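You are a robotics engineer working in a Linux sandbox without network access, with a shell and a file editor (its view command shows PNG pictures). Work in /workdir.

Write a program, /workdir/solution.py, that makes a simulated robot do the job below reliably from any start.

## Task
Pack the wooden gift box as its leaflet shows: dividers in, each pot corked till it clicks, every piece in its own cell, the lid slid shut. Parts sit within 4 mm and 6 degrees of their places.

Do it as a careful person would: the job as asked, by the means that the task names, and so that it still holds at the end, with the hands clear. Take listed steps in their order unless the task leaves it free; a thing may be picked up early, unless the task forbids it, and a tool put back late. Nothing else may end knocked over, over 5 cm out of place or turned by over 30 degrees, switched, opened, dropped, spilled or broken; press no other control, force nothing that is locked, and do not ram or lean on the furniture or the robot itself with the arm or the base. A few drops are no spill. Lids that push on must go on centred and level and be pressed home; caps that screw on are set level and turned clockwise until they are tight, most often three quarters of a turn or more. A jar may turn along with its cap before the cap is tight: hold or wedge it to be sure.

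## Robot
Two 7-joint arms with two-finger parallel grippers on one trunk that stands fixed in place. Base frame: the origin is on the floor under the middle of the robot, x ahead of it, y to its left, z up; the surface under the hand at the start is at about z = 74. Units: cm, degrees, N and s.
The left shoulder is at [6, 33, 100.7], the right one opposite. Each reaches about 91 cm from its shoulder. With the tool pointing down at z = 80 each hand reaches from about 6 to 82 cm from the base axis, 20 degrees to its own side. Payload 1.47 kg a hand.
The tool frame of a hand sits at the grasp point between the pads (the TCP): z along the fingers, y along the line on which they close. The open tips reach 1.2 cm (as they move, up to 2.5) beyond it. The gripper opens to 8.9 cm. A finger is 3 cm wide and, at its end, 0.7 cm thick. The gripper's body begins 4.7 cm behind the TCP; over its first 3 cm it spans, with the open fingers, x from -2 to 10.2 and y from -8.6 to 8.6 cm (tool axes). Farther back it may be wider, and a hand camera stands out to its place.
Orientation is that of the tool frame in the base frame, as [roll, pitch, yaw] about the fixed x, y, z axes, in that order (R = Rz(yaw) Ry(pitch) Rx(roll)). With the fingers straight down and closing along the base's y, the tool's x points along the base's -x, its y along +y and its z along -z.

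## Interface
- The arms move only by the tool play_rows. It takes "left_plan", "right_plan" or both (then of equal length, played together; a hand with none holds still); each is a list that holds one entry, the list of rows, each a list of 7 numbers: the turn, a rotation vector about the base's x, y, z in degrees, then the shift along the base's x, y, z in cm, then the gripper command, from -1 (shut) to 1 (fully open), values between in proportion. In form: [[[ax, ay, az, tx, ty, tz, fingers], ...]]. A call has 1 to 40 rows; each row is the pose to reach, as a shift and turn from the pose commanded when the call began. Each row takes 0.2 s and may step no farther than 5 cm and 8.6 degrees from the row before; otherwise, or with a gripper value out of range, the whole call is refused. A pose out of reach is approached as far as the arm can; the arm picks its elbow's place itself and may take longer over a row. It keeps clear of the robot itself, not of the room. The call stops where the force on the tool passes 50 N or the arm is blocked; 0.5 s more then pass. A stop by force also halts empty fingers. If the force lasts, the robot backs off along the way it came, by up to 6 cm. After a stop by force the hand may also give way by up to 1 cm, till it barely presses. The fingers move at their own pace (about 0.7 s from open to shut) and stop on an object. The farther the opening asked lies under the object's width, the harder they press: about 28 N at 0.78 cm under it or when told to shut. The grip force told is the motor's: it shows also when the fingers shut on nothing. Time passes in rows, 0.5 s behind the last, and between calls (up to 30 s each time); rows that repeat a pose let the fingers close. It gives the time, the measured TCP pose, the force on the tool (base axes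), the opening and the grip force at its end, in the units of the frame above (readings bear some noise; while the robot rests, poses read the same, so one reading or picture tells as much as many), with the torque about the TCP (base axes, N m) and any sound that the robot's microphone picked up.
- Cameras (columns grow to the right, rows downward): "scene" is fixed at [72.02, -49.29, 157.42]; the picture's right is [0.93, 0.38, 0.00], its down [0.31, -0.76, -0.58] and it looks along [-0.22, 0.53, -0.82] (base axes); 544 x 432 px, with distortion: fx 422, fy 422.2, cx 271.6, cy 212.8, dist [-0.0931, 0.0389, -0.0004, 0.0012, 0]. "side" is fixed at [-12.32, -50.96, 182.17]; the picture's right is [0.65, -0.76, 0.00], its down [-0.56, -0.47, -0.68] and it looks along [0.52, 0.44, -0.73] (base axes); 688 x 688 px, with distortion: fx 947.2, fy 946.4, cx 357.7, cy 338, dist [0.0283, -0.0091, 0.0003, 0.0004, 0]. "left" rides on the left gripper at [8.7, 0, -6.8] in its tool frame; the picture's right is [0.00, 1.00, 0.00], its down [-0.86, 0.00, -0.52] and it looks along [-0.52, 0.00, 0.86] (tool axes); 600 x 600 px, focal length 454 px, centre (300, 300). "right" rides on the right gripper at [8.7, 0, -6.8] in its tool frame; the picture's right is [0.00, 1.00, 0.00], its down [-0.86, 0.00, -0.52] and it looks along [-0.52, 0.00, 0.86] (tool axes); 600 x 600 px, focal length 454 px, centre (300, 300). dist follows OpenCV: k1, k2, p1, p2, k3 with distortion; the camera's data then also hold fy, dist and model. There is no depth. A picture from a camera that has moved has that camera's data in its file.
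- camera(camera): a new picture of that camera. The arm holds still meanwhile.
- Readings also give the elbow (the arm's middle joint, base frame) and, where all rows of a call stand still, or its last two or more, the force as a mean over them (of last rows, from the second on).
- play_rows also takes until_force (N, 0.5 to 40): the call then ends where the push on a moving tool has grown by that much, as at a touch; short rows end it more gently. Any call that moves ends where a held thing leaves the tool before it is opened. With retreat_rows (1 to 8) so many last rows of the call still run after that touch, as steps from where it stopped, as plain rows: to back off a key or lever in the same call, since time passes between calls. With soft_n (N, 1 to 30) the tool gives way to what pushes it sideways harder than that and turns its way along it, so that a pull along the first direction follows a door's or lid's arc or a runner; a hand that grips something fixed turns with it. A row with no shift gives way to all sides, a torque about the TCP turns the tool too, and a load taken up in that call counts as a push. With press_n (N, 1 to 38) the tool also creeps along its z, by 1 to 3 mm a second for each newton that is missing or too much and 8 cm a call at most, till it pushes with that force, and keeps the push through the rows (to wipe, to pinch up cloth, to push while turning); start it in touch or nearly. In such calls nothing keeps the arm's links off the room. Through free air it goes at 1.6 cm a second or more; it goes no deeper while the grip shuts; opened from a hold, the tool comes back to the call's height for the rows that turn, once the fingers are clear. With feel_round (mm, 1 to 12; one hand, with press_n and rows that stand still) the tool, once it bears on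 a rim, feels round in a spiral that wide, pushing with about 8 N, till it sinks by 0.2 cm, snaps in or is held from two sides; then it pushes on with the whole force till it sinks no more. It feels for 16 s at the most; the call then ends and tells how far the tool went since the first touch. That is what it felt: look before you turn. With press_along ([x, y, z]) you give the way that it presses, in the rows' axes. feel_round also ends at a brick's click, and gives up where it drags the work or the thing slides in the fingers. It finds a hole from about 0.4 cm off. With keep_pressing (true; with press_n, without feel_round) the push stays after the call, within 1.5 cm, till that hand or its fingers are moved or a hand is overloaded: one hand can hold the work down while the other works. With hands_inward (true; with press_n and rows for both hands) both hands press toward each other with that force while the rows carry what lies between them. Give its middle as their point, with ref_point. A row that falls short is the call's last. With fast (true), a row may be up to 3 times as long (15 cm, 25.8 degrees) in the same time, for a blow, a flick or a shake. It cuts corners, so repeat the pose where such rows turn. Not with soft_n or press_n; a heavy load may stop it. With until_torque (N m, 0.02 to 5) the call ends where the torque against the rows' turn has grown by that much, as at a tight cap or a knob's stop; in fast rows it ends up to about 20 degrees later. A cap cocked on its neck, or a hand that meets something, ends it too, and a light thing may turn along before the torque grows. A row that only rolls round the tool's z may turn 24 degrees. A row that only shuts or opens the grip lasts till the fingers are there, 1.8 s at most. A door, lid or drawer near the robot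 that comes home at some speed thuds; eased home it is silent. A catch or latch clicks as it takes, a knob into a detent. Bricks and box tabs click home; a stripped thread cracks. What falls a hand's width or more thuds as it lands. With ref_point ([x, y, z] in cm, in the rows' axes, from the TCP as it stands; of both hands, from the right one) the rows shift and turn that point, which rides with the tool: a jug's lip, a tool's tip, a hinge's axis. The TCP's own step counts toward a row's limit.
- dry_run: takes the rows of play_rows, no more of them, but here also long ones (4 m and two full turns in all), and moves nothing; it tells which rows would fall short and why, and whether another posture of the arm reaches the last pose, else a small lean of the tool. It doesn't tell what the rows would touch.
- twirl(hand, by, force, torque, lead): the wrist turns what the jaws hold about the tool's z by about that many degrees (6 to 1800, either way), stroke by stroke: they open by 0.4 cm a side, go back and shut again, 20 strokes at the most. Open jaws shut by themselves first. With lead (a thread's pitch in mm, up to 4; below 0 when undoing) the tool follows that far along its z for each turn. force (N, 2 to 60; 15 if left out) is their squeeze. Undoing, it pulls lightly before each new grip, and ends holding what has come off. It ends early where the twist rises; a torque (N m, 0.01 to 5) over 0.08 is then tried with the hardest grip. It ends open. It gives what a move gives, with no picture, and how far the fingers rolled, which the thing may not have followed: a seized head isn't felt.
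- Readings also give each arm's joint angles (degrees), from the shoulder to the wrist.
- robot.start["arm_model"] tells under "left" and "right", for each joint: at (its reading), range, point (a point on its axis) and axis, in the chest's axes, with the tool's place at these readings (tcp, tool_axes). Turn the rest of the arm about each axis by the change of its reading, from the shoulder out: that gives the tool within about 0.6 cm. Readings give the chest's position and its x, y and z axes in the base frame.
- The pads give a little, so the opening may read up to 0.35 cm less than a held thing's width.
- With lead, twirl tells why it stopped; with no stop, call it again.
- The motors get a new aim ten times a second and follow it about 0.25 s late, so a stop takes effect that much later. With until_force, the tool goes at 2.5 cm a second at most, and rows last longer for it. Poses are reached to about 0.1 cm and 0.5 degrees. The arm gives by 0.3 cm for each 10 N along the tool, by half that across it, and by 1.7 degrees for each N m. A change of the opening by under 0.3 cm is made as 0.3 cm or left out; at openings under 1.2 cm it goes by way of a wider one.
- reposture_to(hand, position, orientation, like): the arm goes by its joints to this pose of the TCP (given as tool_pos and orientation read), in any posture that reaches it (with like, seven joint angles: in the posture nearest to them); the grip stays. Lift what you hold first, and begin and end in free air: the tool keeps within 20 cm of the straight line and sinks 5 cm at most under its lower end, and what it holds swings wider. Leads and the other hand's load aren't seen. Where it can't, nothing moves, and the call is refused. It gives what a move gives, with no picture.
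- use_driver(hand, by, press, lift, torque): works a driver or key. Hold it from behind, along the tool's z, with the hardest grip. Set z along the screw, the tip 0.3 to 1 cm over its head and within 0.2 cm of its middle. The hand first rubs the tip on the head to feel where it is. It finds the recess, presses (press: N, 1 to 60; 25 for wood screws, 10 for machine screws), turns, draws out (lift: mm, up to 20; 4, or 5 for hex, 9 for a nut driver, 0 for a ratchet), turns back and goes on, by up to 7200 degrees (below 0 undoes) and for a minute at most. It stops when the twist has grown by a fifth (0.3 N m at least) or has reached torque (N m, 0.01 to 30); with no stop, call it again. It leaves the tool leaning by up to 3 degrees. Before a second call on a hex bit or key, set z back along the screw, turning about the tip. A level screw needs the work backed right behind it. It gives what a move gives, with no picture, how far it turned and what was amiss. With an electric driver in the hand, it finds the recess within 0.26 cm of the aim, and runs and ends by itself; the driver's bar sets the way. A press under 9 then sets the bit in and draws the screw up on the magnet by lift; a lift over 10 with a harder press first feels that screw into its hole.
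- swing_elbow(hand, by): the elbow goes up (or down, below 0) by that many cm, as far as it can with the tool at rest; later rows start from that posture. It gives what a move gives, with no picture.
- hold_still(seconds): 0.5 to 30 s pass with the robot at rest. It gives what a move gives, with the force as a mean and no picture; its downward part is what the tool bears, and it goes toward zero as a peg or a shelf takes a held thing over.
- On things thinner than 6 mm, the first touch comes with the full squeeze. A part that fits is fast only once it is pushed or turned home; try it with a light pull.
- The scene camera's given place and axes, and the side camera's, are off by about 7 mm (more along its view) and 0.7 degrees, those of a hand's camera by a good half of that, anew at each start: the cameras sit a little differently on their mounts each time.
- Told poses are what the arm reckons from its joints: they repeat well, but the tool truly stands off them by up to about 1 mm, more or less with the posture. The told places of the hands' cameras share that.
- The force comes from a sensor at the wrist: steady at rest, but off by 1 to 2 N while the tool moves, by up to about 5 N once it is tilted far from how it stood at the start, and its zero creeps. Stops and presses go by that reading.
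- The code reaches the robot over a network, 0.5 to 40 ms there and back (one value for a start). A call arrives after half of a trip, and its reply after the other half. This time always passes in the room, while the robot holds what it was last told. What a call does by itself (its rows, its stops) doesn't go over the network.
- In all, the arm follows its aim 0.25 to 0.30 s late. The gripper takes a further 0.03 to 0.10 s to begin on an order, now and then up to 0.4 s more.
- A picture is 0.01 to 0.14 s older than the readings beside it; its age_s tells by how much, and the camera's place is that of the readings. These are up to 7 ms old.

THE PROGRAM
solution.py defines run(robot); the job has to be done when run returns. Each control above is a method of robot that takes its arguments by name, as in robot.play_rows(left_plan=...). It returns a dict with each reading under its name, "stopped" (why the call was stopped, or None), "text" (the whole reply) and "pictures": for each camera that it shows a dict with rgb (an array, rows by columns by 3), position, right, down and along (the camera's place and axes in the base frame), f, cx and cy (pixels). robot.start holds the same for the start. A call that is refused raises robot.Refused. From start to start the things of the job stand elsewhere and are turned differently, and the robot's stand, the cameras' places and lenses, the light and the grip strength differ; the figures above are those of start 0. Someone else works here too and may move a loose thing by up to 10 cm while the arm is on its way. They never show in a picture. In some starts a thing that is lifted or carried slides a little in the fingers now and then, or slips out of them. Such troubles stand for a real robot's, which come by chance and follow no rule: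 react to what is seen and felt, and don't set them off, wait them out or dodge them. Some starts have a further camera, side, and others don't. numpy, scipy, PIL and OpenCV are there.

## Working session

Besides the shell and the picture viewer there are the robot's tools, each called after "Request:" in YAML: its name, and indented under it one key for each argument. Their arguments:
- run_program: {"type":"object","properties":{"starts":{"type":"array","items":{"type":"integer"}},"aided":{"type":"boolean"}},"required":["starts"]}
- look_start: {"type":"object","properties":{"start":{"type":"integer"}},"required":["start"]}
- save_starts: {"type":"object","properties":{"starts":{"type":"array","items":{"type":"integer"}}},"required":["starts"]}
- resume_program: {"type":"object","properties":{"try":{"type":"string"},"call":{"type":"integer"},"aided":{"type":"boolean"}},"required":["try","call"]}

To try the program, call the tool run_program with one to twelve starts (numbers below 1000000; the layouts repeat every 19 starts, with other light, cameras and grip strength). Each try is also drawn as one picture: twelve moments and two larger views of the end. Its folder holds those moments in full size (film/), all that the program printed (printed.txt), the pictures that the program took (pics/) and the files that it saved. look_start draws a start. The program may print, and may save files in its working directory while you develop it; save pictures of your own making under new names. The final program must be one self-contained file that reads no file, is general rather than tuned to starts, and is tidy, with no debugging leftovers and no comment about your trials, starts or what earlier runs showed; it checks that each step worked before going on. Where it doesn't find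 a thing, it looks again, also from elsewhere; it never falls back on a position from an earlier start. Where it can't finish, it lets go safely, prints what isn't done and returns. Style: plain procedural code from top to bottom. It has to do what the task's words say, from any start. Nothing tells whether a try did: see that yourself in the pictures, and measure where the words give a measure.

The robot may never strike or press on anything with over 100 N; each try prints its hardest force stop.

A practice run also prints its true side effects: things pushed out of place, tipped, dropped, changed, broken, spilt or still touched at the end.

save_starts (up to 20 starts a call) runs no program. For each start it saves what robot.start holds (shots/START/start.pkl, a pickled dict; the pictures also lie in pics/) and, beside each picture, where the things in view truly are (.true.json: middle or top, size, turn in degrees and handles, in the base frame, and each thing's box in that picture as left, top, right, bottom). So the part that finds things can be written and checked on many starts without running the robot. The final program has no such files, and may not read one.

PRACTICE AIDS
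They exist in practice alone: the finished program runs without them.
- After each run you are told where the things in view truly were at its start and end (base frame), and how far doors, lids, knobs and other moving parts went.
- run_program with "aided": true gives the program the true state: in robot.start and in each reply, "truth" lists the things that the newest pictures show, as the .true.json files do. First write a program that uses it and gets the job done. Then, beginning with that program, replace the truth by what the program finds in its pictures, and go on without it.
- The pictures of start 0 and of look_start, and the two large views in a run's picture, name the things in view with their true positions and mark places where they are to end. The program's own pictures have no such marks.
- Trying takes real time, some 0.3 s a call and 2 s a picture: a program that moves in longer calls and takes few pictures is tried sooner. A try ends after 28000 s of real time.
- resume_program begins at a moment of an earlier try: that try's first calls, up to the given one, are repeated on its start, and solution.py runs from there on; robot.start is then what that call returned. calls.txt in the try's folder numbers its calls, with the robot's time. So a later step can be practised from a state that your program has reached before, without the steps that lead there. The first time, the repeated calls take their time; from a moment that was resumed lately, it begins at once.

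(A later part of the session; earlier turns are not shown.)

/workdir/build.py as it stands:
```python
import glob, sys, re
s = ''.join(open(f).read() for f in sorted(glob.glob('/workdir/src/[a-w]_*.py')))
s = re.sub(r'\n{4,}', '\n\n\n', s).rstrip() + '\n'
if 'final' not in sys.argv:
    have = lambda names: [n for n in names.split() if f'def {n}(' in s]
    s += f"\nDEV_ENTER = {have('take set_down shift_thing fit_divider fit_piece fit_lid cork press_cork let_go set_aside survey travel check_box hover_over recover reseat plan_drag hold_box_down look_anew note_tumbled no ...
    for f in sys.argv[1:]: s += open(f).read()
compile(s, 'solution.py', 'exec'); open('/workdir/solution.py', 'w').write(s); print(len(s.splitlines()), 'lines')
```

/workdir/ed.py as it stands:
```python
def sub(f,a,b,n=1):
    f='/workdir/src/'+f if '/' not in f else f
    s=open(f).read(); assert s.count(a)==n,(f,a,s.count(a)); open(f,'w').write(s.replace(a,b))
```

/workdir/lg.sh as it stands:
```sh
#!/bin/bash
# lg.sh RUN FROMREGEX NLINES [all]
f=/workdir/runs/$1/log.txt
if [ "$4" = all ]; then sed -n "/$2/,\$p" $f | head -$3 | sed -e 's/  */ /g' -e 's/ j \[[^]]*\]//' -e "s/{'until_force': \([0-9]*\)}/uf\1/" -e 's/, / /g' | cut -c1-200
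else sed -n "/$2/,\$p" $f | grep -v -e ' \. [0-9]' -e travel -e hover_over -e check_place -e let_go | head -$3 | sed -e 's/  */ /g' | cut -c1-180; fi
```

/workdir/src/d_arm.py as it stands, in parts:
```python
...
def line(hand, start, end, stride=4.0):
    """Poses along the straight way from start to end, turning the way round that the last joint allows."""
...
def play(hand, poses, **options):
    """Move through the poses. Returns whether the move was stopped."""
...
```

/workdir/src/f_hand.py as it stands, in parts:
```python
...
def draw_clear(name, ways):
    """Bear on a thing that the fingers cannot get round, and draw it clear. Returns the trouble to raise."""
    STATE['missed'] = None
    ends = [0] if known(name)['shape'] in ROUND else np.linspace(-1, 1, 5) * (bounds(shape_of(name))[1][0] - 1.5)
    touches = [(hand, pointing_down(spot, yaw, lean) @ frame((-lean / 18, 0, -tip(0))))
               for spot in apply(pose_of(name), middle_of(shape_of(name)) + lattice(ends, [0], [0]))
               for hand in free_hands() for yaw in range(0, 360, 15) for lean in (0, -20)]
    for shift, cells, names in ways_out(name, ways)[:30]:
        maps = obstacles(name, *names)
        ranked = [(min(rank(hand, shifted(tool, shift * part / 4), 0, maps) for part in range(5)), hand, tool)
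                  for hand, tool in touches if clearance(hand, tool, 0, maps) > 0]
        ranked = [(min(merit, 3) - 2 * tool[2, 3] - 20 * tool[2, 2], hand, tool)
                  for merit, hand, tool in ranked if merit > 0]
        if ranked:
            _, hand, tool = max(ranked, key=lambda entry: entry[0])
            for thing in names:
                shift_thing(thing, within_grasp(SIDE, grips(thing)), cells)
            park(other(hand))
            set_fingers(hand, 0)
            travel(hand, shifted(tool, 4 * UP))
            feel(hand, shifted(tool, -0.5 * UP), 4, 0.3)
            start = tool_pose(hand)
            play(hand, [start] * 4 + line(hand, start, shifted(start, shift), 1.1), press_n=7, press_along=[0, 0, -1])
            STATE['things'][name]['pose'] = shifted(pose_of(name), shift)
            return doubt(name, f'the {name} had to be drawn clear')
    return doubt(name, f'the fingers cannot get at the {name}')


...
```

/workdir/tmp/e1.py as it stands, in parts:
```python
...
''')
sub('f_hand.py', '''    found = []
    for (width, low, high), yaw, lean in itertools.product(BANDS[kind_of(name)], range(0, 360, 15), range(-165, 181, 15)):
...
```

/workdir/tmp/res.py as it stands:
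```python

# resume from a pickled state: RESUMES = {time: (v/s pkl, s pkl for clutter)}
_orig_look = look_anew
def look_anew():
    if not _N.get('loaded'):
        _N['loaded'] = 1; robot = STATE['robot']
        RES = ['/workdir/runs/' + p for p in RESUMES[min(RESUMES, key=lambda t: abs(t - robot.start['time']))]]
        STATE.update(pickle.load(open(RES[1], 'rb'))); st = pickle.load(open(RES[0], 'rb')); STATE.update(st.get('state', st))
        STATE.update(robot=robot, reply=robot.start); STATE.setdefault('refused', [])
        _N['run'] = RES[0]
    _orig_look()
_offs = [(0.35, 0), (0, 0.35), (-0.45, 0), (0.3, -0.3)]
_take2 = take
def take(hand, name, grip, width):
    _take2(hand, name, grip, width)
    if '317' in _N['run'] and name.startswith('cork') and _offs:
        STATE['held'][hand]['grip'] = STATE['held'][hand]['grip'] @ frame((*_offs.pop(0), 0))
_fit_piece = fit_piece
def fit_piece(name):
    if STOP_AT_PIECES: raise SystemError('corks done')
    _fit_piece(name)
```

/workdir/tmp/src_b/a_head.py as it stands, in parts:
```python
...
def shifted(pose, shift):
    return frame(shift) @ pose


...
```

```bash
cd /workdir && sed -n 266,272p runs/030_start349/log.txt | cut -c1-200; sed -n 320,338p runs/030_start349/log.txt | cut -c1-220; echo; sed -n 347,352p runs/030_start345/log.txt | cut -c1-200;  sed -n 401,420p runs/030_start345/log.txt | cut -c1-220; grep -n -E " (347.8|410.6|41[0-9]\.[0-9])" runs/030_start349/calls.txt | head -5;  grep -n -E "(443.0|502.0)" runs/030_start345/calls.txt | head -3; cat src/b_shapes.py | sed -n 1,104p
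```

```text
 345.4       . 176 play l 16 {'until_force': 4} [62.43 8.03 76.72 y-90.1 t0.2] w 0.0 F [-0.1, 0.0, 0.1] M [0.01, 0.02, 0.01] j [-1, 1, 113] stopped in row 16 (left hand): the force on the tool changed
 345.4       feel left [62.42 8.01 76.02 y-90.0 t0.0] 4 0.30 -> 0.70
 347.8       . 177 play l 9 {'press_n': 7} [67.32 6.60 76.69 y-90.1 t0.3] w 0.0 F [-3.3, -0.2, 7.9] M [0.11, 0.02, 0.0] j [-1, 1, 112]  
 347.8     TROUBLE the first short divider had to be drawn clear
 347.8 look_anew
 349.9   . 178 play l 1  [67.31 6.60 76.70 y-90.1 t0.2] w 0.0 F [-0.4, -0.3, 0.0] M [0.04, -0.05, 0.0] j [-1, 1, 112]  
 350.8   . 179 play l 10  [67.24 6.72 79.16 y-89.9 t0.2] w 0.4 F [-0.3, -0.3, -0.4] M [0.04, -0.04, 0.0] j [-1, 2, 112] stopped in row 3 (left hand): the held thing left the tool;  
 410.6   right_divider first short divider
 410.6     take left first short divider [-2.70 0.00 2.41 y0.0 t0.0] 3.40
 438.4       . 219 play l 1  [63.37 7.61 91.02 y-103.8 t0.0] w 4.44 F [0.1, 0.0, -0.2] M [0.0, 0.01, 0.0] j [-1, 1, 100]  
 438.4       hover_over left first short divider .
 438.4         travel left [67.80 6.54 78.89 y-189.4 t0.0]
 440.8           . 220 repo l   [67.80 6.55 90.97 y-189.5 t0.1] w 4.44 F [0.0, -0.1, -0.4] M [0.01, 0.01, 0.01] j [0, 0, 14]  
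 446.2           . 221 play l 24 {'until_force': 12} [67.78 6.56 79.40 y-189.4 t0.1] w 4.44 F [-0.4, 0.0, -0.6] M [-0.01, -0.05, 0.01] j [0, 0, 14]  
 447.2           . 222 play l 2 {'until_force': 12} [67.81 6.56 78.89 y-189.4 t0.1] w 4.44 F [-0.1, -0.1, -0.7] M [0.01, -0.02, 0.01] j [0, 0, 14]  
 447.2         pic 52 left
 447.2         fit ['short flat'] ([65.09 6.97 74.00 y-189.4 t0.0] 0.74) moved [ 0.01 -0.05 -0.02  0.  ] err [-0.11 -0.03  0.05] 179.6
 447.2         check_place . first short divider -> 0.05
 448.9       . 224 play l 5 {'until_force': 6.0} [67.72 6.52 76.37 y-189.4 t0.2] w 4.44 F [-0.3, 0.0, -0.1] M [-0.01, -0.04, 0.01] j [0, 0, 14]  
 448.9       feel left [67.75 6.53 76.41 y-189.4 t0.0] -> -0.04
 450.2       . 225 play l 3 {'until_force': 4} [67.72 6.51 76.34 y-189.4 t0.2] w 4.44 F [-0.7, 0.1, 0.1] M [0.04, -0.04, 0.01] j [0, 0, 14] stopped in row 3 (left hand): the force on the tool changed  
 450.2       feel left [67.72 6.52 75.77 y-189.4 t0.2] 4 0.20 -> 0.57
 451.2       . 226 play l 2 {'until_force': 12} [67.72 6.49 76.56 y-189.4 t0.3] w 4.44 F [-0.3, -0.2, -0.5] M [0.03, -0.06, 0.01] j [1, 0, 14]  
 452.3       . 227 play l 1  [67.75 6.50 76.70 y-189.4 t0.3] w 0.0 F [-0.2, 0.2, 2.5] M [0.03, 0.0, 0.0] j [1, 0, 14]  
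 452.3       TROUBLE the fingers did not close on the first short divider
 452.3 look_anew

 438.6       . 233 play l 16 {'until_force': 4} [58.78 15.58 76.69 y-75.2 t0.2] w 0.0 F [0.2, -0.6, 0.2] M [0.08, 0.01, 0.01] j [-1, 0, 123] stopped in row 16 (left hand): the force on the tool change
 438.6       feel left [58.74 15.63 76.02 y-75.0 t0.0] 4 0.30 -> 0.67
 443.0       . 234 play l 19 {'press_n': 7} [43.67 19.64 76.69 y-75.3 t0.4] w 0.0 F [3.0, -1.4, 6.9] M [0.11, -0.06, -0.02] j [-1, 1, 124]  
 443.0     TROUBLE the long divider had to be drawn clear
 443.0 look_anew
 444.8   . 235 play l 1  [43.65 19.66 76.69 y-75.3 t0.3] w 0.0 F [-0.1, -0.7, 1.2] M [0.11, 0.03, 0.0] j [-1, 0, 124]  
 502.0   right_divider long divider
 502.0     take right long divider [-5.35 -0.00 2.41 y-180.0 t0.0] 3.40
 537.4       . 276 repo l   [30.00 50.00 103.99 y75.3 t0.3] w 8.88 F [0.1, -0.6, -0.6] M [0.09, 0.0, 0.0] j [-2, -1, -138]  
 538.6       . 277 play r 1  [29.96 -50.02 104.00 y-75.2 t0.1] w 4.48 F [-0.5, 0.3, -0.1] M [-0.08, -0.06, 0.01] j [-2, -2, -139]  
 538.6       hover_over right long divider .
 538.6         travel right [52.66 16.32 78.89 y-21.1 t0.0]
 541.1           . 278 repo r   [52.56 16.42 91.01 y-21.1 t0.2] w 4.48 F [-0.4, 0.5, 0.0] M [-0.09, -0.04, 0.01] j [-1, 1, -113]  
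 546.5           . 279 play r 24 {'until_force': 12} [52.67 16.22 79.36 y-21.2 t0.2] w 4.48 F [-0.4, 0.4, 0.3] M [-0.08, -0.05, 0.01] j [0, 0, -112]  
 547.4           . 280 play r 2 {'until_force': 12} [52.69 16.27 78.93 y-21.2 t0.2] w 4.48 F [-0.4, 0.3, 0.2] M [-0.06, -0.05, 0.01] j [0, 0, -112]  
 547.4         pic 70 right
 547.4         fit ['long flat'] ([47.64 18.16 74.00 y-200.9 t0.0] 0.89) moved [ 0.18 -0.02 -0.08  0.  ] err [-0.06 -0.04  0.05] -179.9
 547.4         check_place . long divider -> 0.11
 549.3       . 282 play r 6 {'until_force': 6.0} [52.67 16.21 76.41 y-20.7 t0.2] w 4.48 F [-0.4, 0.4, 0.3] M [-0.08, -0.05, 0.01] j [0, 0, -113]  
 549.3       feel right [52.64 16.26 76.41 y-20.9 t0.0] -> 0.00
 550.5       . 283 play r 3 {'until_force': 4} [52.68 16.22 76.40 y-20.7 t0.1] w 4.48 F [-0.5, 0.0, 0.8] M [-0.08, -0.02, 0.01] j [0, 0, -113] stopped in row 3 (right hand): the force on the tool changed 
 550.5       feel right [52.67 16.21 75.81 y-20.7 t0.2] 4 0.20 -> 0.59
 551.4       . 284 play r 2 {'until_force': 12} [52.68 16.25 76.47 y-20.7 t0.2] w 4.48 F [-0.4, 0.3, 0.2] M [-0.07, -0.04, 0.01] j [0, 0, -113]  
 552.6       . 285 play r 1  [52.71 16.21 76.73 y-20.7 t0.2] w 0.0 F [-0.5, 0.4, 3.9] M [-0.05, -0.08, 0.0] j [0, 0, -112]  
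 552.6       TROUBLE the fingers did not close on the long divider
 552.6 look_anew
177:177 347.8 s play_rows
217:217 410.6 s play_rows
218:218 410.7 s camera
234:234 443.0 s play_rows
274:274 502.0 s play_rows
275:275 502.0 s camera

# ---------------------------------------------------------------- shapes
# A shape has convex parts (points, colour), the main one first, and further edges (start, end, open side).

# Against the colour of the table: hue, its half width, and the least saturation in a thing's middle and at its
# outline, where glossy things fade.
COLOURS = {'red': (-8, 14, 0.45, 0.3), 'green': (-130, 21, 0.22, 0.15), 'purple': (42, 23, 0.22, 0.15),
           'blue': (95, 28, 0.16, 0.12), 'yellow': (-65, 12, 0.6, 0.36), 'cork': (-40, 15, 0.36, 0.3),
           'wood': (-52, 17, 0.42, 0.42), 'ply': (-49, 12, 0.38, 0.36), 'cream': (-48, 23, 0.22, 0.22)}
POTS = ('red', 'green', 'yellow', 'purple')
LENGTH = {'long': 15.5, 'short': 10.2}
DIVIDER_HEIGHT, CORKED_HEIGHT = 3.4, 5.85
BOX_FLOOR, RIB_TOP, DIVIDER_TOP, BOX_SILL, BOX_TOP = 0.6, 3.3, 4.0, 6.6, 7.48
HANDLE = 7.6
# Where the notches of a divider are, and its upright pose in the axes of the same divider lying flat.
NOTCHES = {'long': lattice((-2.65, 2.65), [0], (2.3, 2.6, 2.9)), 'short': lattice([0], [0], (0.5, 0.8, 1.1))}
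LAID = frame((0, -DIVIDER_HEIGHT / 2, 0.15), roll=-90)


def block(xs, ys, zs):
    return lattice(xs, ys, zs)


def bounds(shape):
    points = np.vstack([points for points, _ in shape['parts']])
    return points.min(axis=0), points.max(axis=0)


def heights(shape, pose):
    """How far over the table the shape begins and ends at this pose."""
    z = np.concatenate([apply(pose, points)[:, 2] for points, _ in shape['parts']]) - TABLE
    return z.min(), z.max()


def turned(*profile):
    """Rings round the z axis, one for each (radius, height)."""
    angle = np.radians(np.arange(0, 360, 7.5))
    return np.vstack([np.c_[r * np.cos(angle), r * np.sin(angle), np.full(48, z)] for r, z in profile])


def tip(width):
    """How far the finger tips reach beyond the TCP at this opening."""
    return np.sqrt(5.5 ** 2 - (width / 2 - 0.9) ** 2) - 3.054


def divider_part(kind, y=0.0, z=0.0):
    return block((-LENGTH[kind] / 2, LENGTH[kind] / 2), (y - 0.15, y + 0.15), (z, z + DIVIDER_HEIGHT)), 'ply'


def make_shapes():
    pot = turned((2.15, 0), (2.21, 0.3), (2.21, 2.95), (1.64, 4.4))
    head = turned((1.4, 0.7), (1.4, 1.9), (1.25, 2.08))
    stand = block((-2.6, 2.6), (-5.1, 5.1), (0, 1.3)), 'cork'
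    parts = {
        'cork': [(head, 'cork'), (turned((1.0, 0), (1.15, 0.3), (1.15, 0.7)), 'plug')],
        'burner': [(turned((2.07, 0), (2.16, 0.3), (0.9, 1.1)), 'yellow'), (turned((0.55, 1.1), (0.55, 3)), 'yellow'),
                   (turned((0.55, 3), (1.35, 4), (1.31, 5.6)), 'yellow')],
        'match holder': [(turned((2.08, 0), (2.15, 0.2), (2.17, 2.2), (1.82, 2.7)), 'blue'),
                         (turned((1.31, 2.7), (1.3, 5.2), (1.13, 5.6)), 'matches')],
        'stand': [stand],
        'rack': [stand, *(divider_part(kind, y, 0.4) for kind, y in (('short', -3.6), ('short', 0), ('long', 3.6)))],
        'box': [(np.vstack([block((-8.7, 8.7), (-6.04, 6.04), (0, BOX_SILL)),
                            block((-8.7, 6.5), (-6.04, 6.04), [BOX_TOP])]), 'wood')],
        'lid': [(block((-8.4, 6.74), (-5.2, 5.2), [0.33]), 'cream'),
                (block((6.8, 8.4), (-2.5, 2.5), (0.3, 2.1)), 'cork')],
    }
    for kind in LENGTH:
        parts[kind] = [divider_part(kind)]
        parts[kind + ' flat'] = [(apply(LAID, divider_part(kind)[0]), 'ply')]
    for colour in POTS:
        parts[colour + ' pot'] = [(pot, colour)]
        parts[colour + ' corked'] = [(pot, colour), (head + 3.73 * UP, 'cork')]
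    shapes = {name: {'parts': parts[name], 'edges': []} for name in parts}
    for side in (1, -1):
        shapes['box']['edges'].append(((-7.8, side * 5.15, BOX_TOP), (7.3, side * 5.15, BOX_TOP), (0, -side, 0)))
        shapes['lid']['edges'].append(((-7.2, side * 4.57, 0.33), (5.6, side * 4.57, 0.33), (0, 0, 0)))
    shapes['box']['edges'] += [((-8.2, -4.8, BOX_TOP), (-8.2, 4.8, BOX_TOP), (0.1, 0, 0)),
                               ((7.8, -4.8, BOX_SILL), (7.8, 4.8, BOX_SILL), (-0.1, 0, 0))]
    shapes['lid']['edges'] += [((x, -4.3, 0.33), (x, 4.3, 0.33), (0, 0, 0)) for x in (-7.57, 5.91)]
    return shapes


SHAPES = make_shapes()
ROUND = {name for name in SHAPES if len(SHAPES[name]['parts'][0][0]) > 48}

BOX_WALLS = [block((-8.7, 8.7), (-6.04, 6.04), (0, BOX_FLOOR)),
             block((-8.7, 8.7), (5.15, 6.04), (0, BOX_TOP)), block((-8.7, 8.7), (-6.04, -5.15), (0, BOX_TOP)),
             block((-8.7, -7.8), (-6.04, 6.04), (0, BOX_TOP)), block((7.8, 8.7), (-6.04, 6.04), (0, BOX_SILL))]

# For each kind of shape: the height of the finger tips over its foot, and its width there.
GRIPS = {'cork': (0.7, 2.74), 'pot': (1.2, 4.4), 'corked': (4.55, 2.74), 'burner': (3.3, 2.75), 'holder': (3.3, 2.6),
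         'long': (1.3, 0.3), 'short': (1.3, 0.3), 'flat': (0.02, 3.4), 'lid': (0.5, 1.6), 'box': (6.3, 0.9)}
# For a round thing that has fallen over: its width, and how far along it the fingers go from its top and its foot.
BANDS = {'cork': [(2.74, 0.25, 1.85)], 'pot': [(4.4, 0.8, 3.3)], 'corked': [(4.4, 0.8, 3.3), (2.74, 4.55, None)],
         'burner': [(2.75, 3.3, None), (4.3, None, 1.5)], 'holder': [(4.3, 0.3, 2.6), (2.6, 3.0, None)]}
# Where the dividers stand in their rack.
SLOTS = {'long divider': 3.6, 'first short divider': 0, 'second short divider': -3.6}
# Where each piece goes, in the box's axes (x points to the end where the lid enters), in the leaflet's order.
DIVIDERS = {'long divider': (0, 0), 'first short divider': (-2.65, 90), 'second short divider': (2.65, 90)}
CELLS = {'red pot': (-5.3, 2.65), 'green pot': (5.3, 2.65), 'burner': (0, -2.65), 'match holder': (0, 2.65),
         'yellow pot': (-5.3, -2.65), 'purple pot': (5.3, -2.65)}
# The lid's middle along the box: when it is shut, when its far edge is on the sill, and when it rests on the rims.
LID_SHUT, LID_OUT, LID_REST = 0.25, 16.65, -1.5
```

```bash
cd /workdir && cat > tmp/res_cfg.py <<'E'
STOP_AT_PIECES = True
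RESUMES = {410.6: ('030_start349/s051.pkl',) * 2, 502.0: ('030_start345/s069.pkl',) * 2}
E
python3 build.py tmp/res_cfg.py tmp/res.py
```

```text
2152 lines
```

Request:
resume_program:
  try: "030_start349"
  call: 217
  aided: true

```text
start 349: the program ran to its end; ended at 742 s after 191 calls; force stops 0; side effects: none; picture: runs/031_start349/film.png
truly, at the start (base frame, cm): gift box middle [63.1, -9.3, 77.7], turned -53.0 degrees; long divider middle [61.5, 19.1, 76.1], turned 0.0 degrees; short divider middle [61.5, 15.5, 76.1], turned 0.0 degrees; short divider middle [61.5, 11.9, 76.1], turned 0.0 degrees; red pot middle [47.7, -0.9, 76.2], turned -59.0 degrees; green pot middle [41.9, 11.1, 76.2], turned -77.0 degrees; purple pot middle [36.9, -11.9, 76.2], turned 1.0 degrees; yellow pot middle [46.4, -10.6, 76.2], turned 37.0 degrees; brass burner middle [41.0, -35.8, 76.8], turned 82.0 degrees; match holder middle [49.4, -34.3, 76.8], turned -7.0 degrees; sliding lid middle [65.0, -32.2, 75.0], turned 52.0 degrees; cork middle [49.0, 14.9, 75.0], turned -175.0 degrees; cork middle [56.8, 6.2, 75.0], turned 47.0 degrees; cork middle [44.7, -18.6, 75.0], turned -113.0 degrees; cork middle [39.0, -24.2, 75.0], turned 6.0 degrees; sandal packet middle [48.5, 30.5, 75.1], turned -87.0 degrees
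truly, at the end (base frame, cm): gift box middle [58.0, -6.1, 77.7], turned -89.0 degrees; long divider middle [58.0, -6.1, 76.3], turned -89.0 degrees; short divider middle [58.0, -3.5, 76.3], turned 1.0 degrees; short divider middle [58.1, -8.8, 76.3], turned 1.0 degrees; red pot middle [47.9, -1.0, 76.2], turned -61.0 degrees; green pot middle [42.0, 11.0, 76.2], turned -77.0 degrees; purple pot middle [36.9, -12.1, 76.2], turned 0.0 degrees; yellow pot middle [46.5, -10.8, 76.2], turned 37.0 degrees; brass burner middle [41.0, -35.8, 76.8], turned 82.0 degrees; match holder middle [49.4, -34.3, 76.8], turned -7.0 degrees; sliding lid middle [65.0, -32.2, 75.0], turned 52.0 degrees; cork middle [42.0, 11.0, 78.8], turned 105.0 degrees; cork middle [47.9, -1.0, 78.8], turned -44.0 degrees; cork middle [46.5, -10.8, 78.8], turned -13.0 degrees; cork middle [36.9, -12.1, 78.8], turned -124.0 degrees; mould half middle [42.3, -50.0, 76.3], turned -90.0 degrees
truly, parts that move: mailer right front ear turns from 90 (shut) to 0 (open) degrees: -0 at the start, -0 to -0 on the way, -0 at the end
Traceback (most recent call last):
  File "solution.py", line 2106, in run
    try: _run(robot)
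         ~~~~^^^^^^^
  File "solution.py", line 2011, in run
    next_step()
    ~~~~~~~~~^^
  File "solution.py", line 1996, in next_step
    fit_piece(pieces[0])
    ~~~~~~~~~^^^^^^^^^^^
  File "solution.py", line 2151, in fit_piece
    if STOP_AT_PIECES: raise SystemError('corks done')
                       ^^^^^^^^^^^^^^^^^^^^^^^^^^^^^^^
SystemError: corks done

VERDICT BAD sliding lid [26.02  6.54 -6.65] tilt 0; brass burner [ 29.4  -14.87  -0.6 ] tilt 0; match holder [ 28.05 -11.74  -0.6 ] tilt 0 (11) worst 32.95
```

```bash
cd /workdir && ./lg.sh 031_start349 right_divider 22 all
```

```text
 439.2 right_divider first short divider
 439.2 take left first short divider [-2.70 0.00 2.41 y0.0 t0.0] 3.40
 451.4 . 26 repo r [29.97 -50.02 104.00 y-75.3 t0.3] w 8.88 F [-0.1 0.2 -0.2] M [-0.02 -0.02 0.0] 
 452.6 . 27 play l 1 [29.97 49.97 103.97 y75.0 t0.1] w 4.44 F [0.0 -0.2 -0.5] M [0.03 0.0 0.01] 
 452.6 hover_over left first short divider .
 452.6 travel left [67.80 6.54 78.89 y-189.4 t0.0]
 456.3 . 28 repo l [67.78 6.52 91.01 y-189.4 t0.2] w 4.44 F [0.0 -0.4 -0.4] M [0.05 0.0 0.01] 
 461.7 . 29 play l 24 uf12 [67.81 6.59 79.36 y-189.4 t0.2] w 4.44 F [0.1 -0.1 -0.5] M [0.02 0.01 0.0] 
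 462.7 . 30 play l 2 uf12 [67.82 6.57 78.88 y-189.4 t0.2] w 4.44 F [0.0 -0.2 -0.7] M [0.01 -0.01 0.0] 
 462.7 pic 9 left
 462.7 fit ['short flat'] ([65.15 6.96 74.00 y-189.4 t0.0] 0.73) moved [ 0.02 0.01 -0.03 0. ] err [-0.05 -0.04 0.05] 179.6
 462.7 check_place . first short divider -> 0.04
 464.4 . 32 play l 5 {'until_force': 6.0} [67.81 6.56 76.40 y-189.4 t0.3] w 4.44 F [-0.4 -0.4 -0.5] M [0.05 -0.06 0.01] 
 464.4 feel left [67.81 6.52 76.41 y-189.4 t0.0] -> -0.01
 465.8 . 33 play l 4 uf4 [67.84 6.54 76.36 y-189.4 t0.2] w 4.44 F [-0.5 -0.3 0.1] M [0.03 -0.04 0.0] stopped in row 4 (left hand): the force on the tool changed 
 465.8 feel left [67.81 6.56 75.80 y-189.4 t0.3] 4 0.20 -> 0.56
 467.3 . 34 play l 1 [67.81 6.56 76.46 y-189.5 t0.1] w 3.4 F [-0.2 -0.5 2.8] M [0.07 -0.02 0.0] 
 467.3 hand_over left
 469.2 . 35 play l 6 [67.79 6.58 96.94 y-189.5 t0.0] w 3.4 F [-0.1 0.2 0.0] M [-0.03 -0.01 0.01] 
 471.7 . 36 repo l [46.67 1.64 92.60 y-180.3 t45.0] w 3.4 F [-0.2 -0.5 -0.9] M [-0.05 -0.03 0.03] 
 473.1 . 37 play r 1 [30.00 -50.02 104.00 y-75.3 t0.3] w 2.28 F [-0.2 0.1 -0.4] M [-0.02 -0.02 0.0] 
 476.4 . 38 repo r [41.91 -7.03 98.06 y-180.2 t44.9] w 2.28 F [-0.5 0.1 -0.4] M [0.03 -0.08 -0.11] 
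```

Request:
resume_program:
  try: "030_start345"
  call: 274
  aided: true

```text
start 345: the program ran to its end; ended at 1869 s after 691 calls; force stops 1, the hardest at 50 N; side effects: none; picture: runs/032_start345/film.png
truly, at the start (base frame, cm): gift box middle [70.1, 2.8, 77.7], turned -90.0 degrees; long divider middle [66.5, 24.1, 76.1], turned 0.0 degrees; short divider middle [66.5, 20.5, 76.1], turned 0.0 degrees; short divider middle [66.5, 16.9, 76.1], turned 0.0 degrees; red pot middle [45.9, 7.3, 76.2], turned -47.0 degrees; green pot middle [48.1, 24.2, 76.2], turned -93.0 degrees; purple pot middle [53.6, 13.2, 76.2], turned 1.0 degrees; yellow pot middle [52.9, -22.7, 76.2], turned 176.0 degrees; brass burner middle [45.6, 15.8, 76.8], turned -33.0 degrees; match holder middle [45.2, -27.2, 76.8], turned -111.0 degrees; sliding lid middle [72.7, -25.0, 75.0], turned 82.0 degrees; cork middle [58.1, -5.6, 75.0], turned -116.0 degrees; cork middle [56.7, -28.6, 75.0], turned -167.0 degrees; cork middle [69.8, -10.9, 75.0], turned -4.0 degrees; cork middle [58.2, 7.5, 75.0], turned 145.0 degrees; mould half middle [47.3, -45.0, 76.3], turned -90.0 degrees
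truly, at the end (base frame, cm): gift box middle [62.1, 2.0, 77.7], turned -102.0 degrees; long divider middle [62.1, 2.0, 76.3], turned -102.0 degrees; short divider middle [62.7, 4.5, 76.3], turned -12.0 degrees; short divider middle [61.5, -0.6, 76.3], turned 168.0 degrees; red pot middle [45.9, 10.0, 76.2], turned -38.0 degrees; green pot middle [48.2, 24.2, 76.2], turned -93.0 degrees; purple pot middle [50.0, 1.9, 76.2], turned 122.0 degrees; yellow pot middle [53.0, -22.7, 76.2], turned 176.0 degrees; brass burner middle [54.5, 28.6, 76.8], turned -33.0 degrees; match holder middle [45.2, -27.2, 76.8], turned -111.0 degrees; sliding lid middle [72.7, -25.0, 75.0], turned 82.0 degrees; cork middle [48.2, 24.2, 78.8], turned -86.0 degrees; cork middle [53.0, -22.7, 78.8], turned -157.0 degrees; cork middle [50.0, 1.9, 78.8], turned 30.0 degrees; cork middle [45.9, 10.0, 78.8], turned -41.0 degrees; mailer right front ear middle [46.2, 50.5, 74.1], turned to -0.0 degrees (shut 90.0, open 0.0)
truly, parts that move: mailer right front ear turns from 90 (shut) to 0 (open) degrees: -0 at the start, -0 to -0 on the way, -0 at the end
Looking again: the fingers met something on the way down to the purple pot.
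Looking again: the purple pot had to be drawn clear.
Looking again: the long divider was put down to be gripped anew.
Looking again: the second short divider slipped out of the fingers.
Looking again: the second short divider had to be drawn clear.
Looking again: the second short divider had to be drawn clear.
Looking again: the second short divider had to be drawn clear.
Looking again: the second short divider slipped out of the fingers.
Traceback (most recent call last):
  File "solution.py", line 2106, in run
    try: _run(robot)
         ~~~~^^^^^^^
  File "solution.py", line 2011, in run
    next_step()
    ~~~~~~~~~^^
  File "solution.py", line 1996, in next_step
    fit_piece(pieces[0])
    ~~~~~~~~~^^^^^^^^^^^
  File "solution.py", line 2151, in fit_piece
    if STOP_AT_PIECES: raise SystemError('corks done')
                       ^^^^^^^^^^^^^^^^^^^^^^^^^^^^^^^
SystemError: corks done

VERDICT BAD sliding lid [24.01 15.98 -6.65] tilt 0; brass burner [-24.44 -10.31  -0.6 ] tilt 0; match holder [ 32.08 -13.11  -0.6 ] tilt 0 (11) worst 34.66
```

```bash
cd /workdir && grep -n -E "TROUBLE|right_divider|draw_clear|passed|over 50|50 N|  take " runs/032_start345/log.txt | sed -e 's/  */ /g' | cut -c1-190 | head -50; grep -n -E "stopped" runs/032_start345/log.txt | grep -v -e "force on the tool chang" -e "held thing left" | sed -e 's/  */ /g' | cut -c1-250 | head
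```

```text
31: 531.5 right_divider long divider
32: 531.5 take right long divider [-5.35 -0.00 2.41 y-180.0 t0.0] 3.40
67: 583.0 take right purple pot [-0.72 0.19 3.51 y-15.0 t30.0] 4.40
76: 602.4 TROUBLE the fingers met something on the way down to the purple pot
142: 686.6 draw_clear purple pot .
144: 686.6 take right cork 2 [-0.83 -0.98 3.13 y-130.0 t32.0] 2.74
175: 735.8 . 122 play r 9 {'press_n': 7} [49.71 5.04 80.72 y-0.1 t0.8] w 0.0 F [-0.1, 0.2, 1.5] M [-0.06, -0.06, 0.04] j [3, -2, -137] stopped in row 8 (right hand): the force on the tool pa
176: 735.8 TROUBLE the purple pot had to be drawn clear
241: 824.5 TROUBLE the long divider was put down to be gripped anew
290: 881.4 right_divider long divider
292: 881.4 take left purple pot [-1.25 0.33 3.20 y-195.0 t60.0] 4.40
326: 950.9 take left long divider [0.00 -0.00 3.69 y-180.0 t0.0] 0.30
382:1014.9 take left first short divider [0.00 -0.00 3.69 y-180.0 t0.0] 0.30
439:1068.8 take left second short divider [0.00 -0.00 3.69 y-180.0 t0.0] 0.30
463:1093.5 TROUBLE the second short divider slipped out of the fingers
514:1153.5 right_divider second short divider
515:1153.5 draw_clear second short divider .
523:1200.3 TROUBLE the second short divider had to be drawn clear
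574:1262.0 right_divider second short divider
575:1262.0 draw_clear second short divider .
583:1305.5 TROUBLE the second short divider had to be drawn clear
634:1364.2 right_divider second short divider
635:1364.2 draw_clear second short divider .
643:1408.4 TROUBLE the second short divider had to be drawn clear
694:1467.8 right_divider second short divider
696:1467.8 take left second short divider [-4.30 -0.00 2.41 y-180.0 t0.0] 3.40
720:1524.1 take right second short divider [-4.30 0.00 2.41 y0.0 t0.0] 3.40
742:1552.0 TROUBLE the second short divider slipped out of the fingers
790:1606.4 right_divider second short divider
791:1606.4 take right second short divider [2.70 -0.00 2.41 y-180.0 t0.0] 3.40
855:1702.5 take left cork 2 [-0.00 -0.00 3.13 y20.0 t0.0] 2.74
901:1746.1 take left cork 1 [-0.00 -0.00 3.13 y60.0 t0.0] 2.74
945:1786.2 take right cork 4 [0.00 -0.00 3.13 y-250.0 t0.0] 2.74
989:1826.0 take right cork 3 [0.00 -0.00 3.13 y-240.0 t0.0] 2.74
175: 735.8 . 122 play r 9 {'press_n': 7} [49.71 5.04 80.72 y-0.1 t0.8] w 0.0 F [-0.1, 0.2, 1.5] M [-0.06, -0.06, 0.04] j [3, -2, -137] stopped in row 8 (right hand): the force on the tool passed 
```

```bash
cd /workdir && sed -n '56,78p;165,177p' runs/032_start345/log.txt | sed -e 's/  */ /g' -e 's/ j \[[^]]*\]//' | cut -c1-260; sed -n '141p' runs/032_start345/log.txt | cut -c1-600; sed -n '514,523p;574,583p;634,643p' runs/032_start345/log.txt | sed -e 's/  */ /g' -e 's/ j \[[^]]*\]//' | cut -c1-200
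```

```text
 574.5 let_go right
 575.5 . 42 play r 1 [38.66 -1.72 92.64 y-180.0 t45.0] w 5.0 F [-1.3, 0.6, -0.4] M [-0.08, -0.13, -0.12] 
 576.8 . 43 play r 4 [38.66 -5.59 96.56 y-180.0 t45.0] w 5.0 F [-1.1, 0.5, -0.1] M [-0.08, -0.12, -0.11] 
 580.2 . 44 repo r [29.96 -49.98 104.02 y-75.1 t0.1] w 5.0 F [-0.5, 0.0, -0.1] M [-0.04, -0.06, 0.01] 
 581.2 . 45 play l 2 [44.07 1.44 96.97 y-180.3 t44.9] w 0.3 F [-0.2, -0.3, 0.4] M [0.08, -0.03, 0.01] 
 583.0 . 46 repo l [43.99 8.00 94.04 y-180.0 t0.2] w 0.3 F [-0.3, -0.9, -0.6] M [0.13, -0.05, 0.0] 
 583.0 resting_pose purple pot [49.50 -6.20 75.19 y-69.4 t61.8] . right [-1.39 -0.37 2.79 y15.0 t75.0] 4.40 0 () -> None
 583.0 resting_pose purple pot [49.50 -6.20 75.19 y-69.4 t61.8] . right [-1.44 -0.39 2.25 y15.0 t90.0] 4.40 0 () -> None
 583.0 resting_pose purple pot [49.50 -6.20 75.19 y-69.4 t61.8] . right [-1.29 0.00 3.20 y0.0 t60.0] 4.40 0 () -> None
 583.0 resting_pose purple pot [49.50 -6.20 75.19 y-69.4 t61.8] . right [-1.02 0.27 3.44 y-15.0 t45.0] 4.40 0 () -> None
 583.0 resting_pose purple pot [49.50 -6.20 75.19 y-69.4 t61.8] . right [-0.72 0.19 3.51 y-15.0 t30.0] 4.40 0 () -> [48.00 -6.40 74.00 y12.3 t0.0]
 583.0 take right purple pot [-0.72 0.19 3.51 y-15.0 t30.0] 4.40
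 583.9 . 47 play l 1 [43.98 8.03 96.92 y-180.0 t0.2] w 0.3 F [-0.3, -0.3, -1.0] M [0.03, -0.05, 0.01] 
 588.0 . 48 repo l [29.99 50.03 103.98 y74.9 t0.2] w 0.3 F [-0.1, -0.6, -0.6] M [0.07, -0.03, 0.01] 
 588.9 . 49 play r 1 [30.05 -50.03 104.03 y-75.1 t0.1] w 6.4 F [-0.4, 0.1, -0.2] M [-0.03, -0.05, 0.01] 
 588.9 travel right [43.90 -2.58 81.75 y-137.9 t64.3]
 592.5 . 50 repo r [43.88 -2.53 91.01 y-138.0 t64.3] w 6.4 F [-1.2, 0.5, -0.4] M [-0.02, -0.1, -0.16] 
 597.0 . 51 play r 20 {'until_force': 12} [43.93 -2.61 81.76 y-137.9 t64.0] w 6.4 F [-1.2, 0.4, -0.6] M [0.0, -0.13, -0.16] 
 602.4 . 52 play r 23 {'until_force': 6.0} [50.27 4.86 77.22 y-138.0 t64.4] w 6.4 F [0.1, 0.2, 1.5] M [0.04, -0.02, -0.18] stopped in row 23 (right hand): the force on the tool change 
 602.4 feel right [50.46 5.11 76.89 y-137.9 t64.3] -> 0.42
 602.4 TROUBLE the fingers met something on the way down to the purple pot
 602.4 look_anew
 603.4 . 53 play r 1 [50.16 4.84 77.14 y-137.7 t64.9] w 6.88 F [-0.8, 0.9, 1.8] M [-0.05, -0.07, -0.16] 
 720.5 let_go right
 721.4 . 115 play r 1 [48.90 -10.55 77.12 y-130.0 t32.2] w 4.29 F [-0.8, 0.4, 0.2] M [-0.11, -0.06, -0.04] 
 722.8 . 116 play r 4 [46.92 -12.81 81.78 y-130.1 t32.1] w 4.29 F [-0.8, 0.6, 0.0] M [-0.11, -0.08, -0.05] 
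 723.9 . 117 play r 1 [46.93 -12.84 81.77 y-130.0 t32.1] w 0.0 F [-0.7, 0.5, -0.2] M [-0.09, -0.07, -0.04] 
 723.9 travel right [51.38 6.11 82.61 y0.0 t0.0]
 725.1 . 118 play r 3 [46.94 -12.87 90.92 y-130.1 t32.0] w 0.0 F [-0.6, 0.4, 0.2] M [-0.11, -0.04, -0.03] 
 727.2 . 119 repo r [51.44 6.16 91.01 y0.1 t0.2] w 0.0 F [-0.6, 0.1, 0.4] M [-0.05, -0.07, 0.03] 
 731.4 . 120 play r 18 {'until_force': 12} [51.32 6.10 82.63 y0.0 t0.1] w 0.0 F [-0.5, 0.2, 0.3] M [-0.07, -0.06, 0.04] 
 733.8 . 121 play r 16 {'until_force': 4} [51.39 6.10 80.79 y-0.1 t0.2] w 0.0 F [-0.5, 0.2, 0.4] M [-0.06, -0.06, 0.04] stopped in row 9 (right hand): the force on the tool changed 
 733.8 feel right [51.38 6.11 78.11 y0.0 t0.0] 4 0.30 -> 2.68
 735.8 . 122 play r 9 {'press_n': 7} [49.71 5.04 80.72 y-0.1 t0.8] w 0.0 F [-0.1, 0.2, 1.5] M [-0.06, -0.06, 0.04] stopped in row 8 (right hand): the force on the tool passed 
 735.8 TROUBLE the purple pot had to be drawn clear
 735.8 look_anew
 686.6     THINGS stand:67,21,0.0,t0 first short divider:67,21,0.4,t0 second short divider:67,17,0.4,t0 box:62,2,0.0,t0 lid:73,-25,0.0,t0 green pot:48,24,0.0,t0 burner:54,29,0.0,t0 match holder:45,-27,0.0,t0 yellow pot:53,-23,0.0,t0 cork 1:56,-11,0.0,t0 cork 2:50,2,0.0,t0 cork 3:70,-11,0.0,t0 cork 4:57,-29,0.0,t0 red pot:46,10,0.0,t0 purple pot:53,8,2.3,t93 MISSING []
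1153.5 right_divider second short divider
1153.5 draw_clear second short divider .
1184.9 . 355 play l 1 [63.72 13.06 91.01 y-99.0 t0.1] w 0.0 F [-0.2, -1.3, 0.2] M [0.18, -0.04, 0.01] 
1184.9 travel left [69.58 12.59 80.76 y-240.0 t20.0]
1188.7 . 356 repo l [69.57 12.60 90.96 y-240.1 t20.1] w 0.0 F [0.0, -0.8, 1.0] M [0.14, 0.01, 0.03] 
1193.6 . 357 play l 22 {'until_force': 12} [69.56 12.57 80.80 y-240.0 t20.0] w 0.0 F [0.1, -0.5, 1.3] M [0.12, 0.04, 0.02] 
1197.3 . 358 play l 16 {'until_force': 4} [69.65 12.57 77.05 y-240.0 t20.0] w 0.0 F [0.3, -0.8, 1.4] M [0.12, 0.04, 0.01] stopped in row 16 (left hand): the force on the tool changed 
1197.3 feel left [69.58 12.59 76.26 y-240.0 t20.0] 4 0.30 -> 0.79
1200.3 . 359 play l 12 {'press_n': 7} [77.65 12.61 77.02 y-240.0 t20.0] w 0.0 F [-2.2, -0.6, 6.8] M [0.14, 0.08, 0.03] 
1200.3 TROUBLE the second short divider had to be drawn clear
1262.0 right_divider second short divider
1262.0 draw_clear second short divider .
1293.4 . 401 play l 1 [66.35 14.94 90.98 y-96.8 t0.1] w 0.0 F [-0.3, -1.0, 0.2] M [0.14, -0.06, 0.01] 
1293.4 travel left [73.76 13.06 80.76 y-150.0 t20.0]
1295.1 . 402 repo l [73.80 13.04 91.01 y-150.2 t19.9] w 0.0 F [-0.3, -1.0, 0.5] M [0.11, -0.02, 0.02] 
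1300.1 . 403 play l 22 {'until_force': 12} [73.74 13.07 80.75 y-150.1 t20.0] w 0.0 F [0.1, -1.0, 1.0] M [0.1, 0.04, 0.04] 
1303.5 . 404 play l 15 {'until_force': 4} [73.73 13.05 77.04 y-149.6 t20.0] w 0.0 F [-0.3, -0.9, 1.1] M [0.11, -0.01, 0.02] stopped in row 15 (left hand): the force on the tool changed 
1303.5 feel left [73.76 13.06 76.26 y-150.0 t20.0] 4 0.30 -> 0.78
1305.5 . 405 play l 7 {'press_n': 7} [76.67 12.20 77.02 y-149.6 t20.0] w 0.0 F [-2.7, -0.5, 6.2] M [0.12, 0.05, 0.01] 
1305.5 TROUBLE the second short divider had to be drawn clear
1364.2 right_divider second short divider
1364.2 draw_clear second short divider .
1395.6 . 447 play l 1 [66.44 15.24 90.99 y-96.4 t0.1] w 0.0 F [-0.5, -0.7, 0.4] M [0.09, -0.09, 0.01] 
1395.6 travel left [74.78 12.43 80.76 y-165.0 t20.0]
1397.5 . 448 repo l [74.83 12.41 90.97 y-165.2 t19.8] w 0.0 F [-0.3, -0.7, 1.1] M [0.07, -0.01, 0.02] 
1402.4 . 449 play l 22 {'until_force': 12} [74.69 12.44 80.82 y-165.1 t20.2] w 0.0 F [-0.3, -0.3, 1.0] M [0.01, -0.01, 0.0] 
1406.0 . 450 play l 16 {'until_force': 4} [74.76 12.46 77.03 y-164.6 t20.2] w 0.0 F [-0.4, -0.8, 1.4] M [0.07, -0.03, 0.02] stopped in row 15 (left hand): the force on the tool changed 
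1406.0 feel left [74.78 12.43 76.26 y-165.0 t20.0] 4 0.30 -> 0.77
1408.4 . 451 play l 9 {'press_n': 7} [73.70 16.95 77.03 y-164.7 t20.6] w 0.0 F [0.6, -2.6, 6.3] M [0.01, -0.03, 0.03] 
1408.4 TROUBLE the second short divider had to be drawn clear
```

```bash
cd /workdir && cat dev.py | head -60; cat tmp/map.py; ls runs/032_start345/*.pkl | tr '\n' ' ' | sed 's#runs/032_start345/##g' | cut -c1-300
```

```text
import glob, pickle, sys, time
from PIL import Image
for _f in sorted(glob.glob('/workdir/src/[a-w]_*.py')): exec(compile(open(_f).read(), _f, 'exec'))
np.set_printoptions(precision=2, suppress=True, linewidth=170)
STATE.update(refused=[], missed=None)
RUNS = sorted(glob.glob('/workdir/runs/007*') + glob.glob('/workdir/runs/008*'))
def raw(run, h, n):
    d = pickle.load(open(f'{run}/{h[0].upper()}{n}.pkl', 'rb')); r = d['read']; o = r[h + '_orientation']
    return d['pic'], frame(r[h + '_tool_pos'], o[2], o[1], o[0]), r[h + '_grip_width'], d['truth']
def tpose(t): return frame((*t['centre'][:2], t['foot_top_z'][0]), t.get('yaw', 0))
def overlay(view, items, scale=1, crop=None):
    im = (255 * (view['rgb'] / 22000).clip(0, 1) ** .7).astype(np.uint8); im[view['shown'] < 128] //= 2
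    im = cv2.resize(im, None, fx=scale, fy=scale, interpolation=cv2.INTER_CUBIC)
    for shape, pose, *c in items:
        s, n = edge_points(view, shape, pose)
        for p in (project(view, apply(pose, s)) + .5) * scale - .5:
            if abs(p).max() < 5000: cv2.circle(im, (int(p[0] * 16), int(p[1] * 16)), 16, c[0] if c else (0, 255, 255), -1, cv2.LINE_AA, 4)
    return im
def tile(ims, out, cols=3):
    h = max(i.shape[0] for i in ims); w = max(i.shape[1] for i in ims)
    W = np.zeros(((len(ims) + cols - 1) // cols * h, cols * w, 3), np.uint8)
    for k, i in enumerate(ims): W[k // cols * h:k // cols * h + i.shape[0], k % cols * w:k % cols * w + i.shape[1]] = i
    Image.fromarray(W).save(out)
def vload(run, n):
    d = pickle.load(open(f'/workdir/runs/{run}/v{n:03d}.pkl', 'rb')); p, tool, w = d['shot']
    d['shot'] = ({**p, 'rgb': cv2.imdecode(p['rgb'], 1)}, tool, w); STATE.update({'held': {}, **d['state']}); return d
def vview(run, n, load=True):
    d = vload(run, n); v = view_of(d['hand'], d['shot'])
    return v
exec(open('/workdir/dev.py').read())
def draw_map(S, extra=()):
    STATE.update(S); H = STATE['clutter']; F = footprints(STATE['things'])
    im = np.dstack([255 - F * 25, 255 - H.clip(0, 10) * 20 - F * 15, 255 - H.clip(0, 10) * 20]).clip(0, 255).astype(np.uint8)
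    im = cv2.resize(im, None, fx=2, fy=2, interpolation=cv2.INTER_NEAREST)
    px = lambda p: tuple(int(round(v)) for v in ((np.asarray(p)[:2] - GRID[0, 0])[::-1] / CELL * 2))
    for h in SIDE: cv2.circle(im, px((6, 33 * SIDE[h])), int(69 / CELL * 2), (0, 160, 0))
    for n in ('box', 'lid'):
        if n in STATE['things']: cv2.arrowedLine(im, px(pose_of(n)[:3, 3]), px(apply(pose_of(n), (25 if n == 'box' else 8, 0, 0))), (255, 0, 0), 1, tipLength=.1)
    for p in extra: cv2.polylines(im, [np.array([px(q) for q in apply(p, [(-8.7, -6, 0), (8.7, -6, 0), (25, 0, 0), (8.7, 6, 0), (-8.7, 6, 0)])])], True, (255, 0, 255))
    im = im[::-1, ::-1].copy()
    for n in STATE['things']:
        x, y = px(pose_of(n)[:3, 3]); cv2.putText(im, n[0] if 'cork' not in n else n[-1], (im.shape[1] - x - 4, im.shape[0] - y + 3), 0, .4, (0, 0, 0))
    return im
if __name__ == '__main__' and len(sys.argv) > 1:
    ims = []
    for r in sys.argv[1:]:
        im = draw_map(pickle.load(open(sorted(glob.glob(f'/workdir/runs/{r}/s*.pkl'))[0] if '/' not in r else f'/workdir/runs/{r}.pkl', 'rb'))); cv2.putText(im, r, (5, 15), 0, .5, (0, 0, 0)); ims.append(im)
    tile(ims, '/workdir/tmp/a.png', 3)
end.pkl s008.pkl s025.pkl s039.pkl s051.pkl s077.pkl s089.pkl s101.pkl s113.pkl s127.pkl v001.pkl v002.pkl v003.pkl v004.pkl v005.pkl v006.pkl v007.pkl v008.pkl v009.pkl v010.pkl v011.pkl v012.pkl v013.pkl v014.pkl v015.pkl v016.pkl v017.pkl v018.pkl v019.pkl v020.pkl v021.pkl v022.pkl v023.pkl v024
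```

```bash
cd /workdir && python3 - <<'E'
exec(open('/workdir/ed.py').read())
sub('f_hand.py', """            play(hand, [start] * 4 + line(hand, start, shifted(start, shift), 1.1), press_n=7, press_along=[0, 0, -1])
""", """            way = [start] * 4 + line(hand, start, shifted(start, shift), 1.1)
            play(hand, way, press_n=7, press_along=[0, 0, -1], until_force=18)
""")
E
grep -n -E " 686.6 " runs/032_start345/calls.txt; head -3 runs/032_start345/calls.txt
cat > tmp/res_cfg.py <<'E'
STOP_AT_PIECES = True
RESUMES = {686.6: ('032_start345/s025.pkl',) * 2}
def fit_divider(name): raise SystemError('recovered')
E
python3 build.py tmp/res_cfg.py tmp/res.py
```

```text
377:377 686.6 s play_rows
378:378 686.6 s camera
1 2.9 s reposture_to
2 5.9 s reposture_to
3 6.7 s play_rows
2154 lines
```

Request:
resume_program:
  try: "032_start345"
  call: 377
  aided: true

```text
start 345: the program ran to its end; ended at 8788 s after 3521 calls; force stops 0; side effects: none; picture: runs/033_start345/film.png
truly, at the start (base frame, cm): gift box middle [70.1, 2.8, 77.7], turned -90.0 degrees; long divider middle [66.5, 24.1, 76.1], turned 0.0 degrees; short divider middle [66.5, 20.5, 76.1], turned 0.0 degrees; short divider middle [66.5, 16.9, 76.1], turned 0.0 degrees; red pot middle [45.9, 7.3, 76.2], turned -47.0 degrees; green pot middle [48.1, 24.2, 76.2], turned -93.0 degrees; purple pot middle [53.6, 13.2, 76.2], turned 1.0 degrees; yellow pot middle [52.9, -22.7, 76.2], turned 176.0 degrees; brass burner middle [45.6, 15.8, 76.8], turned -33.0 degrees; match holder middle [45.2, -27.2, 76.8], turned -111.0 degrees; sliding lid middle [72.7, -25.0, 75.0], turned 82.0 degrees; cork middle [58.1, -5.6, 75.0], turned -116.0 degrees; cork middle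 [56.7, -28.6, 75.0], turned -167.0 degrees; cork middle [69.8, -10.9, 75.0], turned -4.0 degrees; cork middle [58.2, 7.5, 75.0], turned 145.0 degrees; mould half middle [47.3, -45.0, 76.3], turned -90.0 degrees
truly, at the end (base frame, cm): gift box middle [62.0, 2.0, 77.7], turned -102.0 degrees; long divider middle [54.8, -12.6, 74.1], turned 178.0 degrees; short divider middle [66.5, 20.5, 76.1], turned 0.0 degrees; short divider middle [66.6, 16.9, 76.1], turned 0.0 degrees; red pot middle [45.6, 7.7, 76.2], turned -47.0 degrees; green pot middle [48.1, 24.2, 76.2], turned -93.0 degrees; purple pot middle [45.9, -2.8, 76.2], turned 76.0 degrees; yellow pot middle [52.9, -22.7, 76.2], turned 176.0 degrees; brass burner middle [54.5, 28.6, 76.8], turned -33.0 degrees; match holder middle [45.2, -27.2, 76.8], turned -111.0 degrees; sliding lid middle [72.7, -25.0, 75.0], turned 82.0 degrees; cork middle [56.0, -8.9, 75.4], turned 176.0 degrees; cork middle [56.7, -28.6, 75.0], turned -167.0 degrees; cork middle [69.8, -10.9, 75.0], turned -4.0 degrees; cork middle [49.6, 1.8, 75.0], turned 147.0 degrees; mould half middle [47.3, -45.0, 76.3], turned -90.0 degrees
truly, parts that move: mailer right front ear turns from 90 (shut) to 0 (open) degrees: -0 at the start, -0 to -0 on the way, -0 at the end; mailer right lid wing turns from 90 (shut) to 0 (open) degrees: 0 at the start, 0 to 0 on the way, 0 at the end; mailer front wall turns from 90 (shut) to 0 (open) degrees: 0 at the start, 0 to 0 on the way, 0 at the end; mailer right back ear turns from 90 (shut) to 0 (open) degrees: 0 at the start, 0 to 0 on the way, 0 at the end
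Looking again: the fingers met something on the way down to the cork 2.
Looking again: the fingers met something on the way down to the purple pot.
Looking again: the fingers met something on the way down to the cork 1.
Looking again: the long divider was not found.
Looking again: the long divider was not found.
Looking again: the long divider was not found.
Looking again: the long divider was not found.
Not done: long divider, first short divider, second short divider, red pot, green pot, burner, match holder, yellow pot, purple pot, lid.
VERDICT BAD long divider [15.78 -4.01 -2.2 ] tilt 90; short divider [-18.18   1.4   -0.2 ] tilt 0; short divider [-12.88   1.4   -0.2 ] tilt 0 (14) worst 34.60
```

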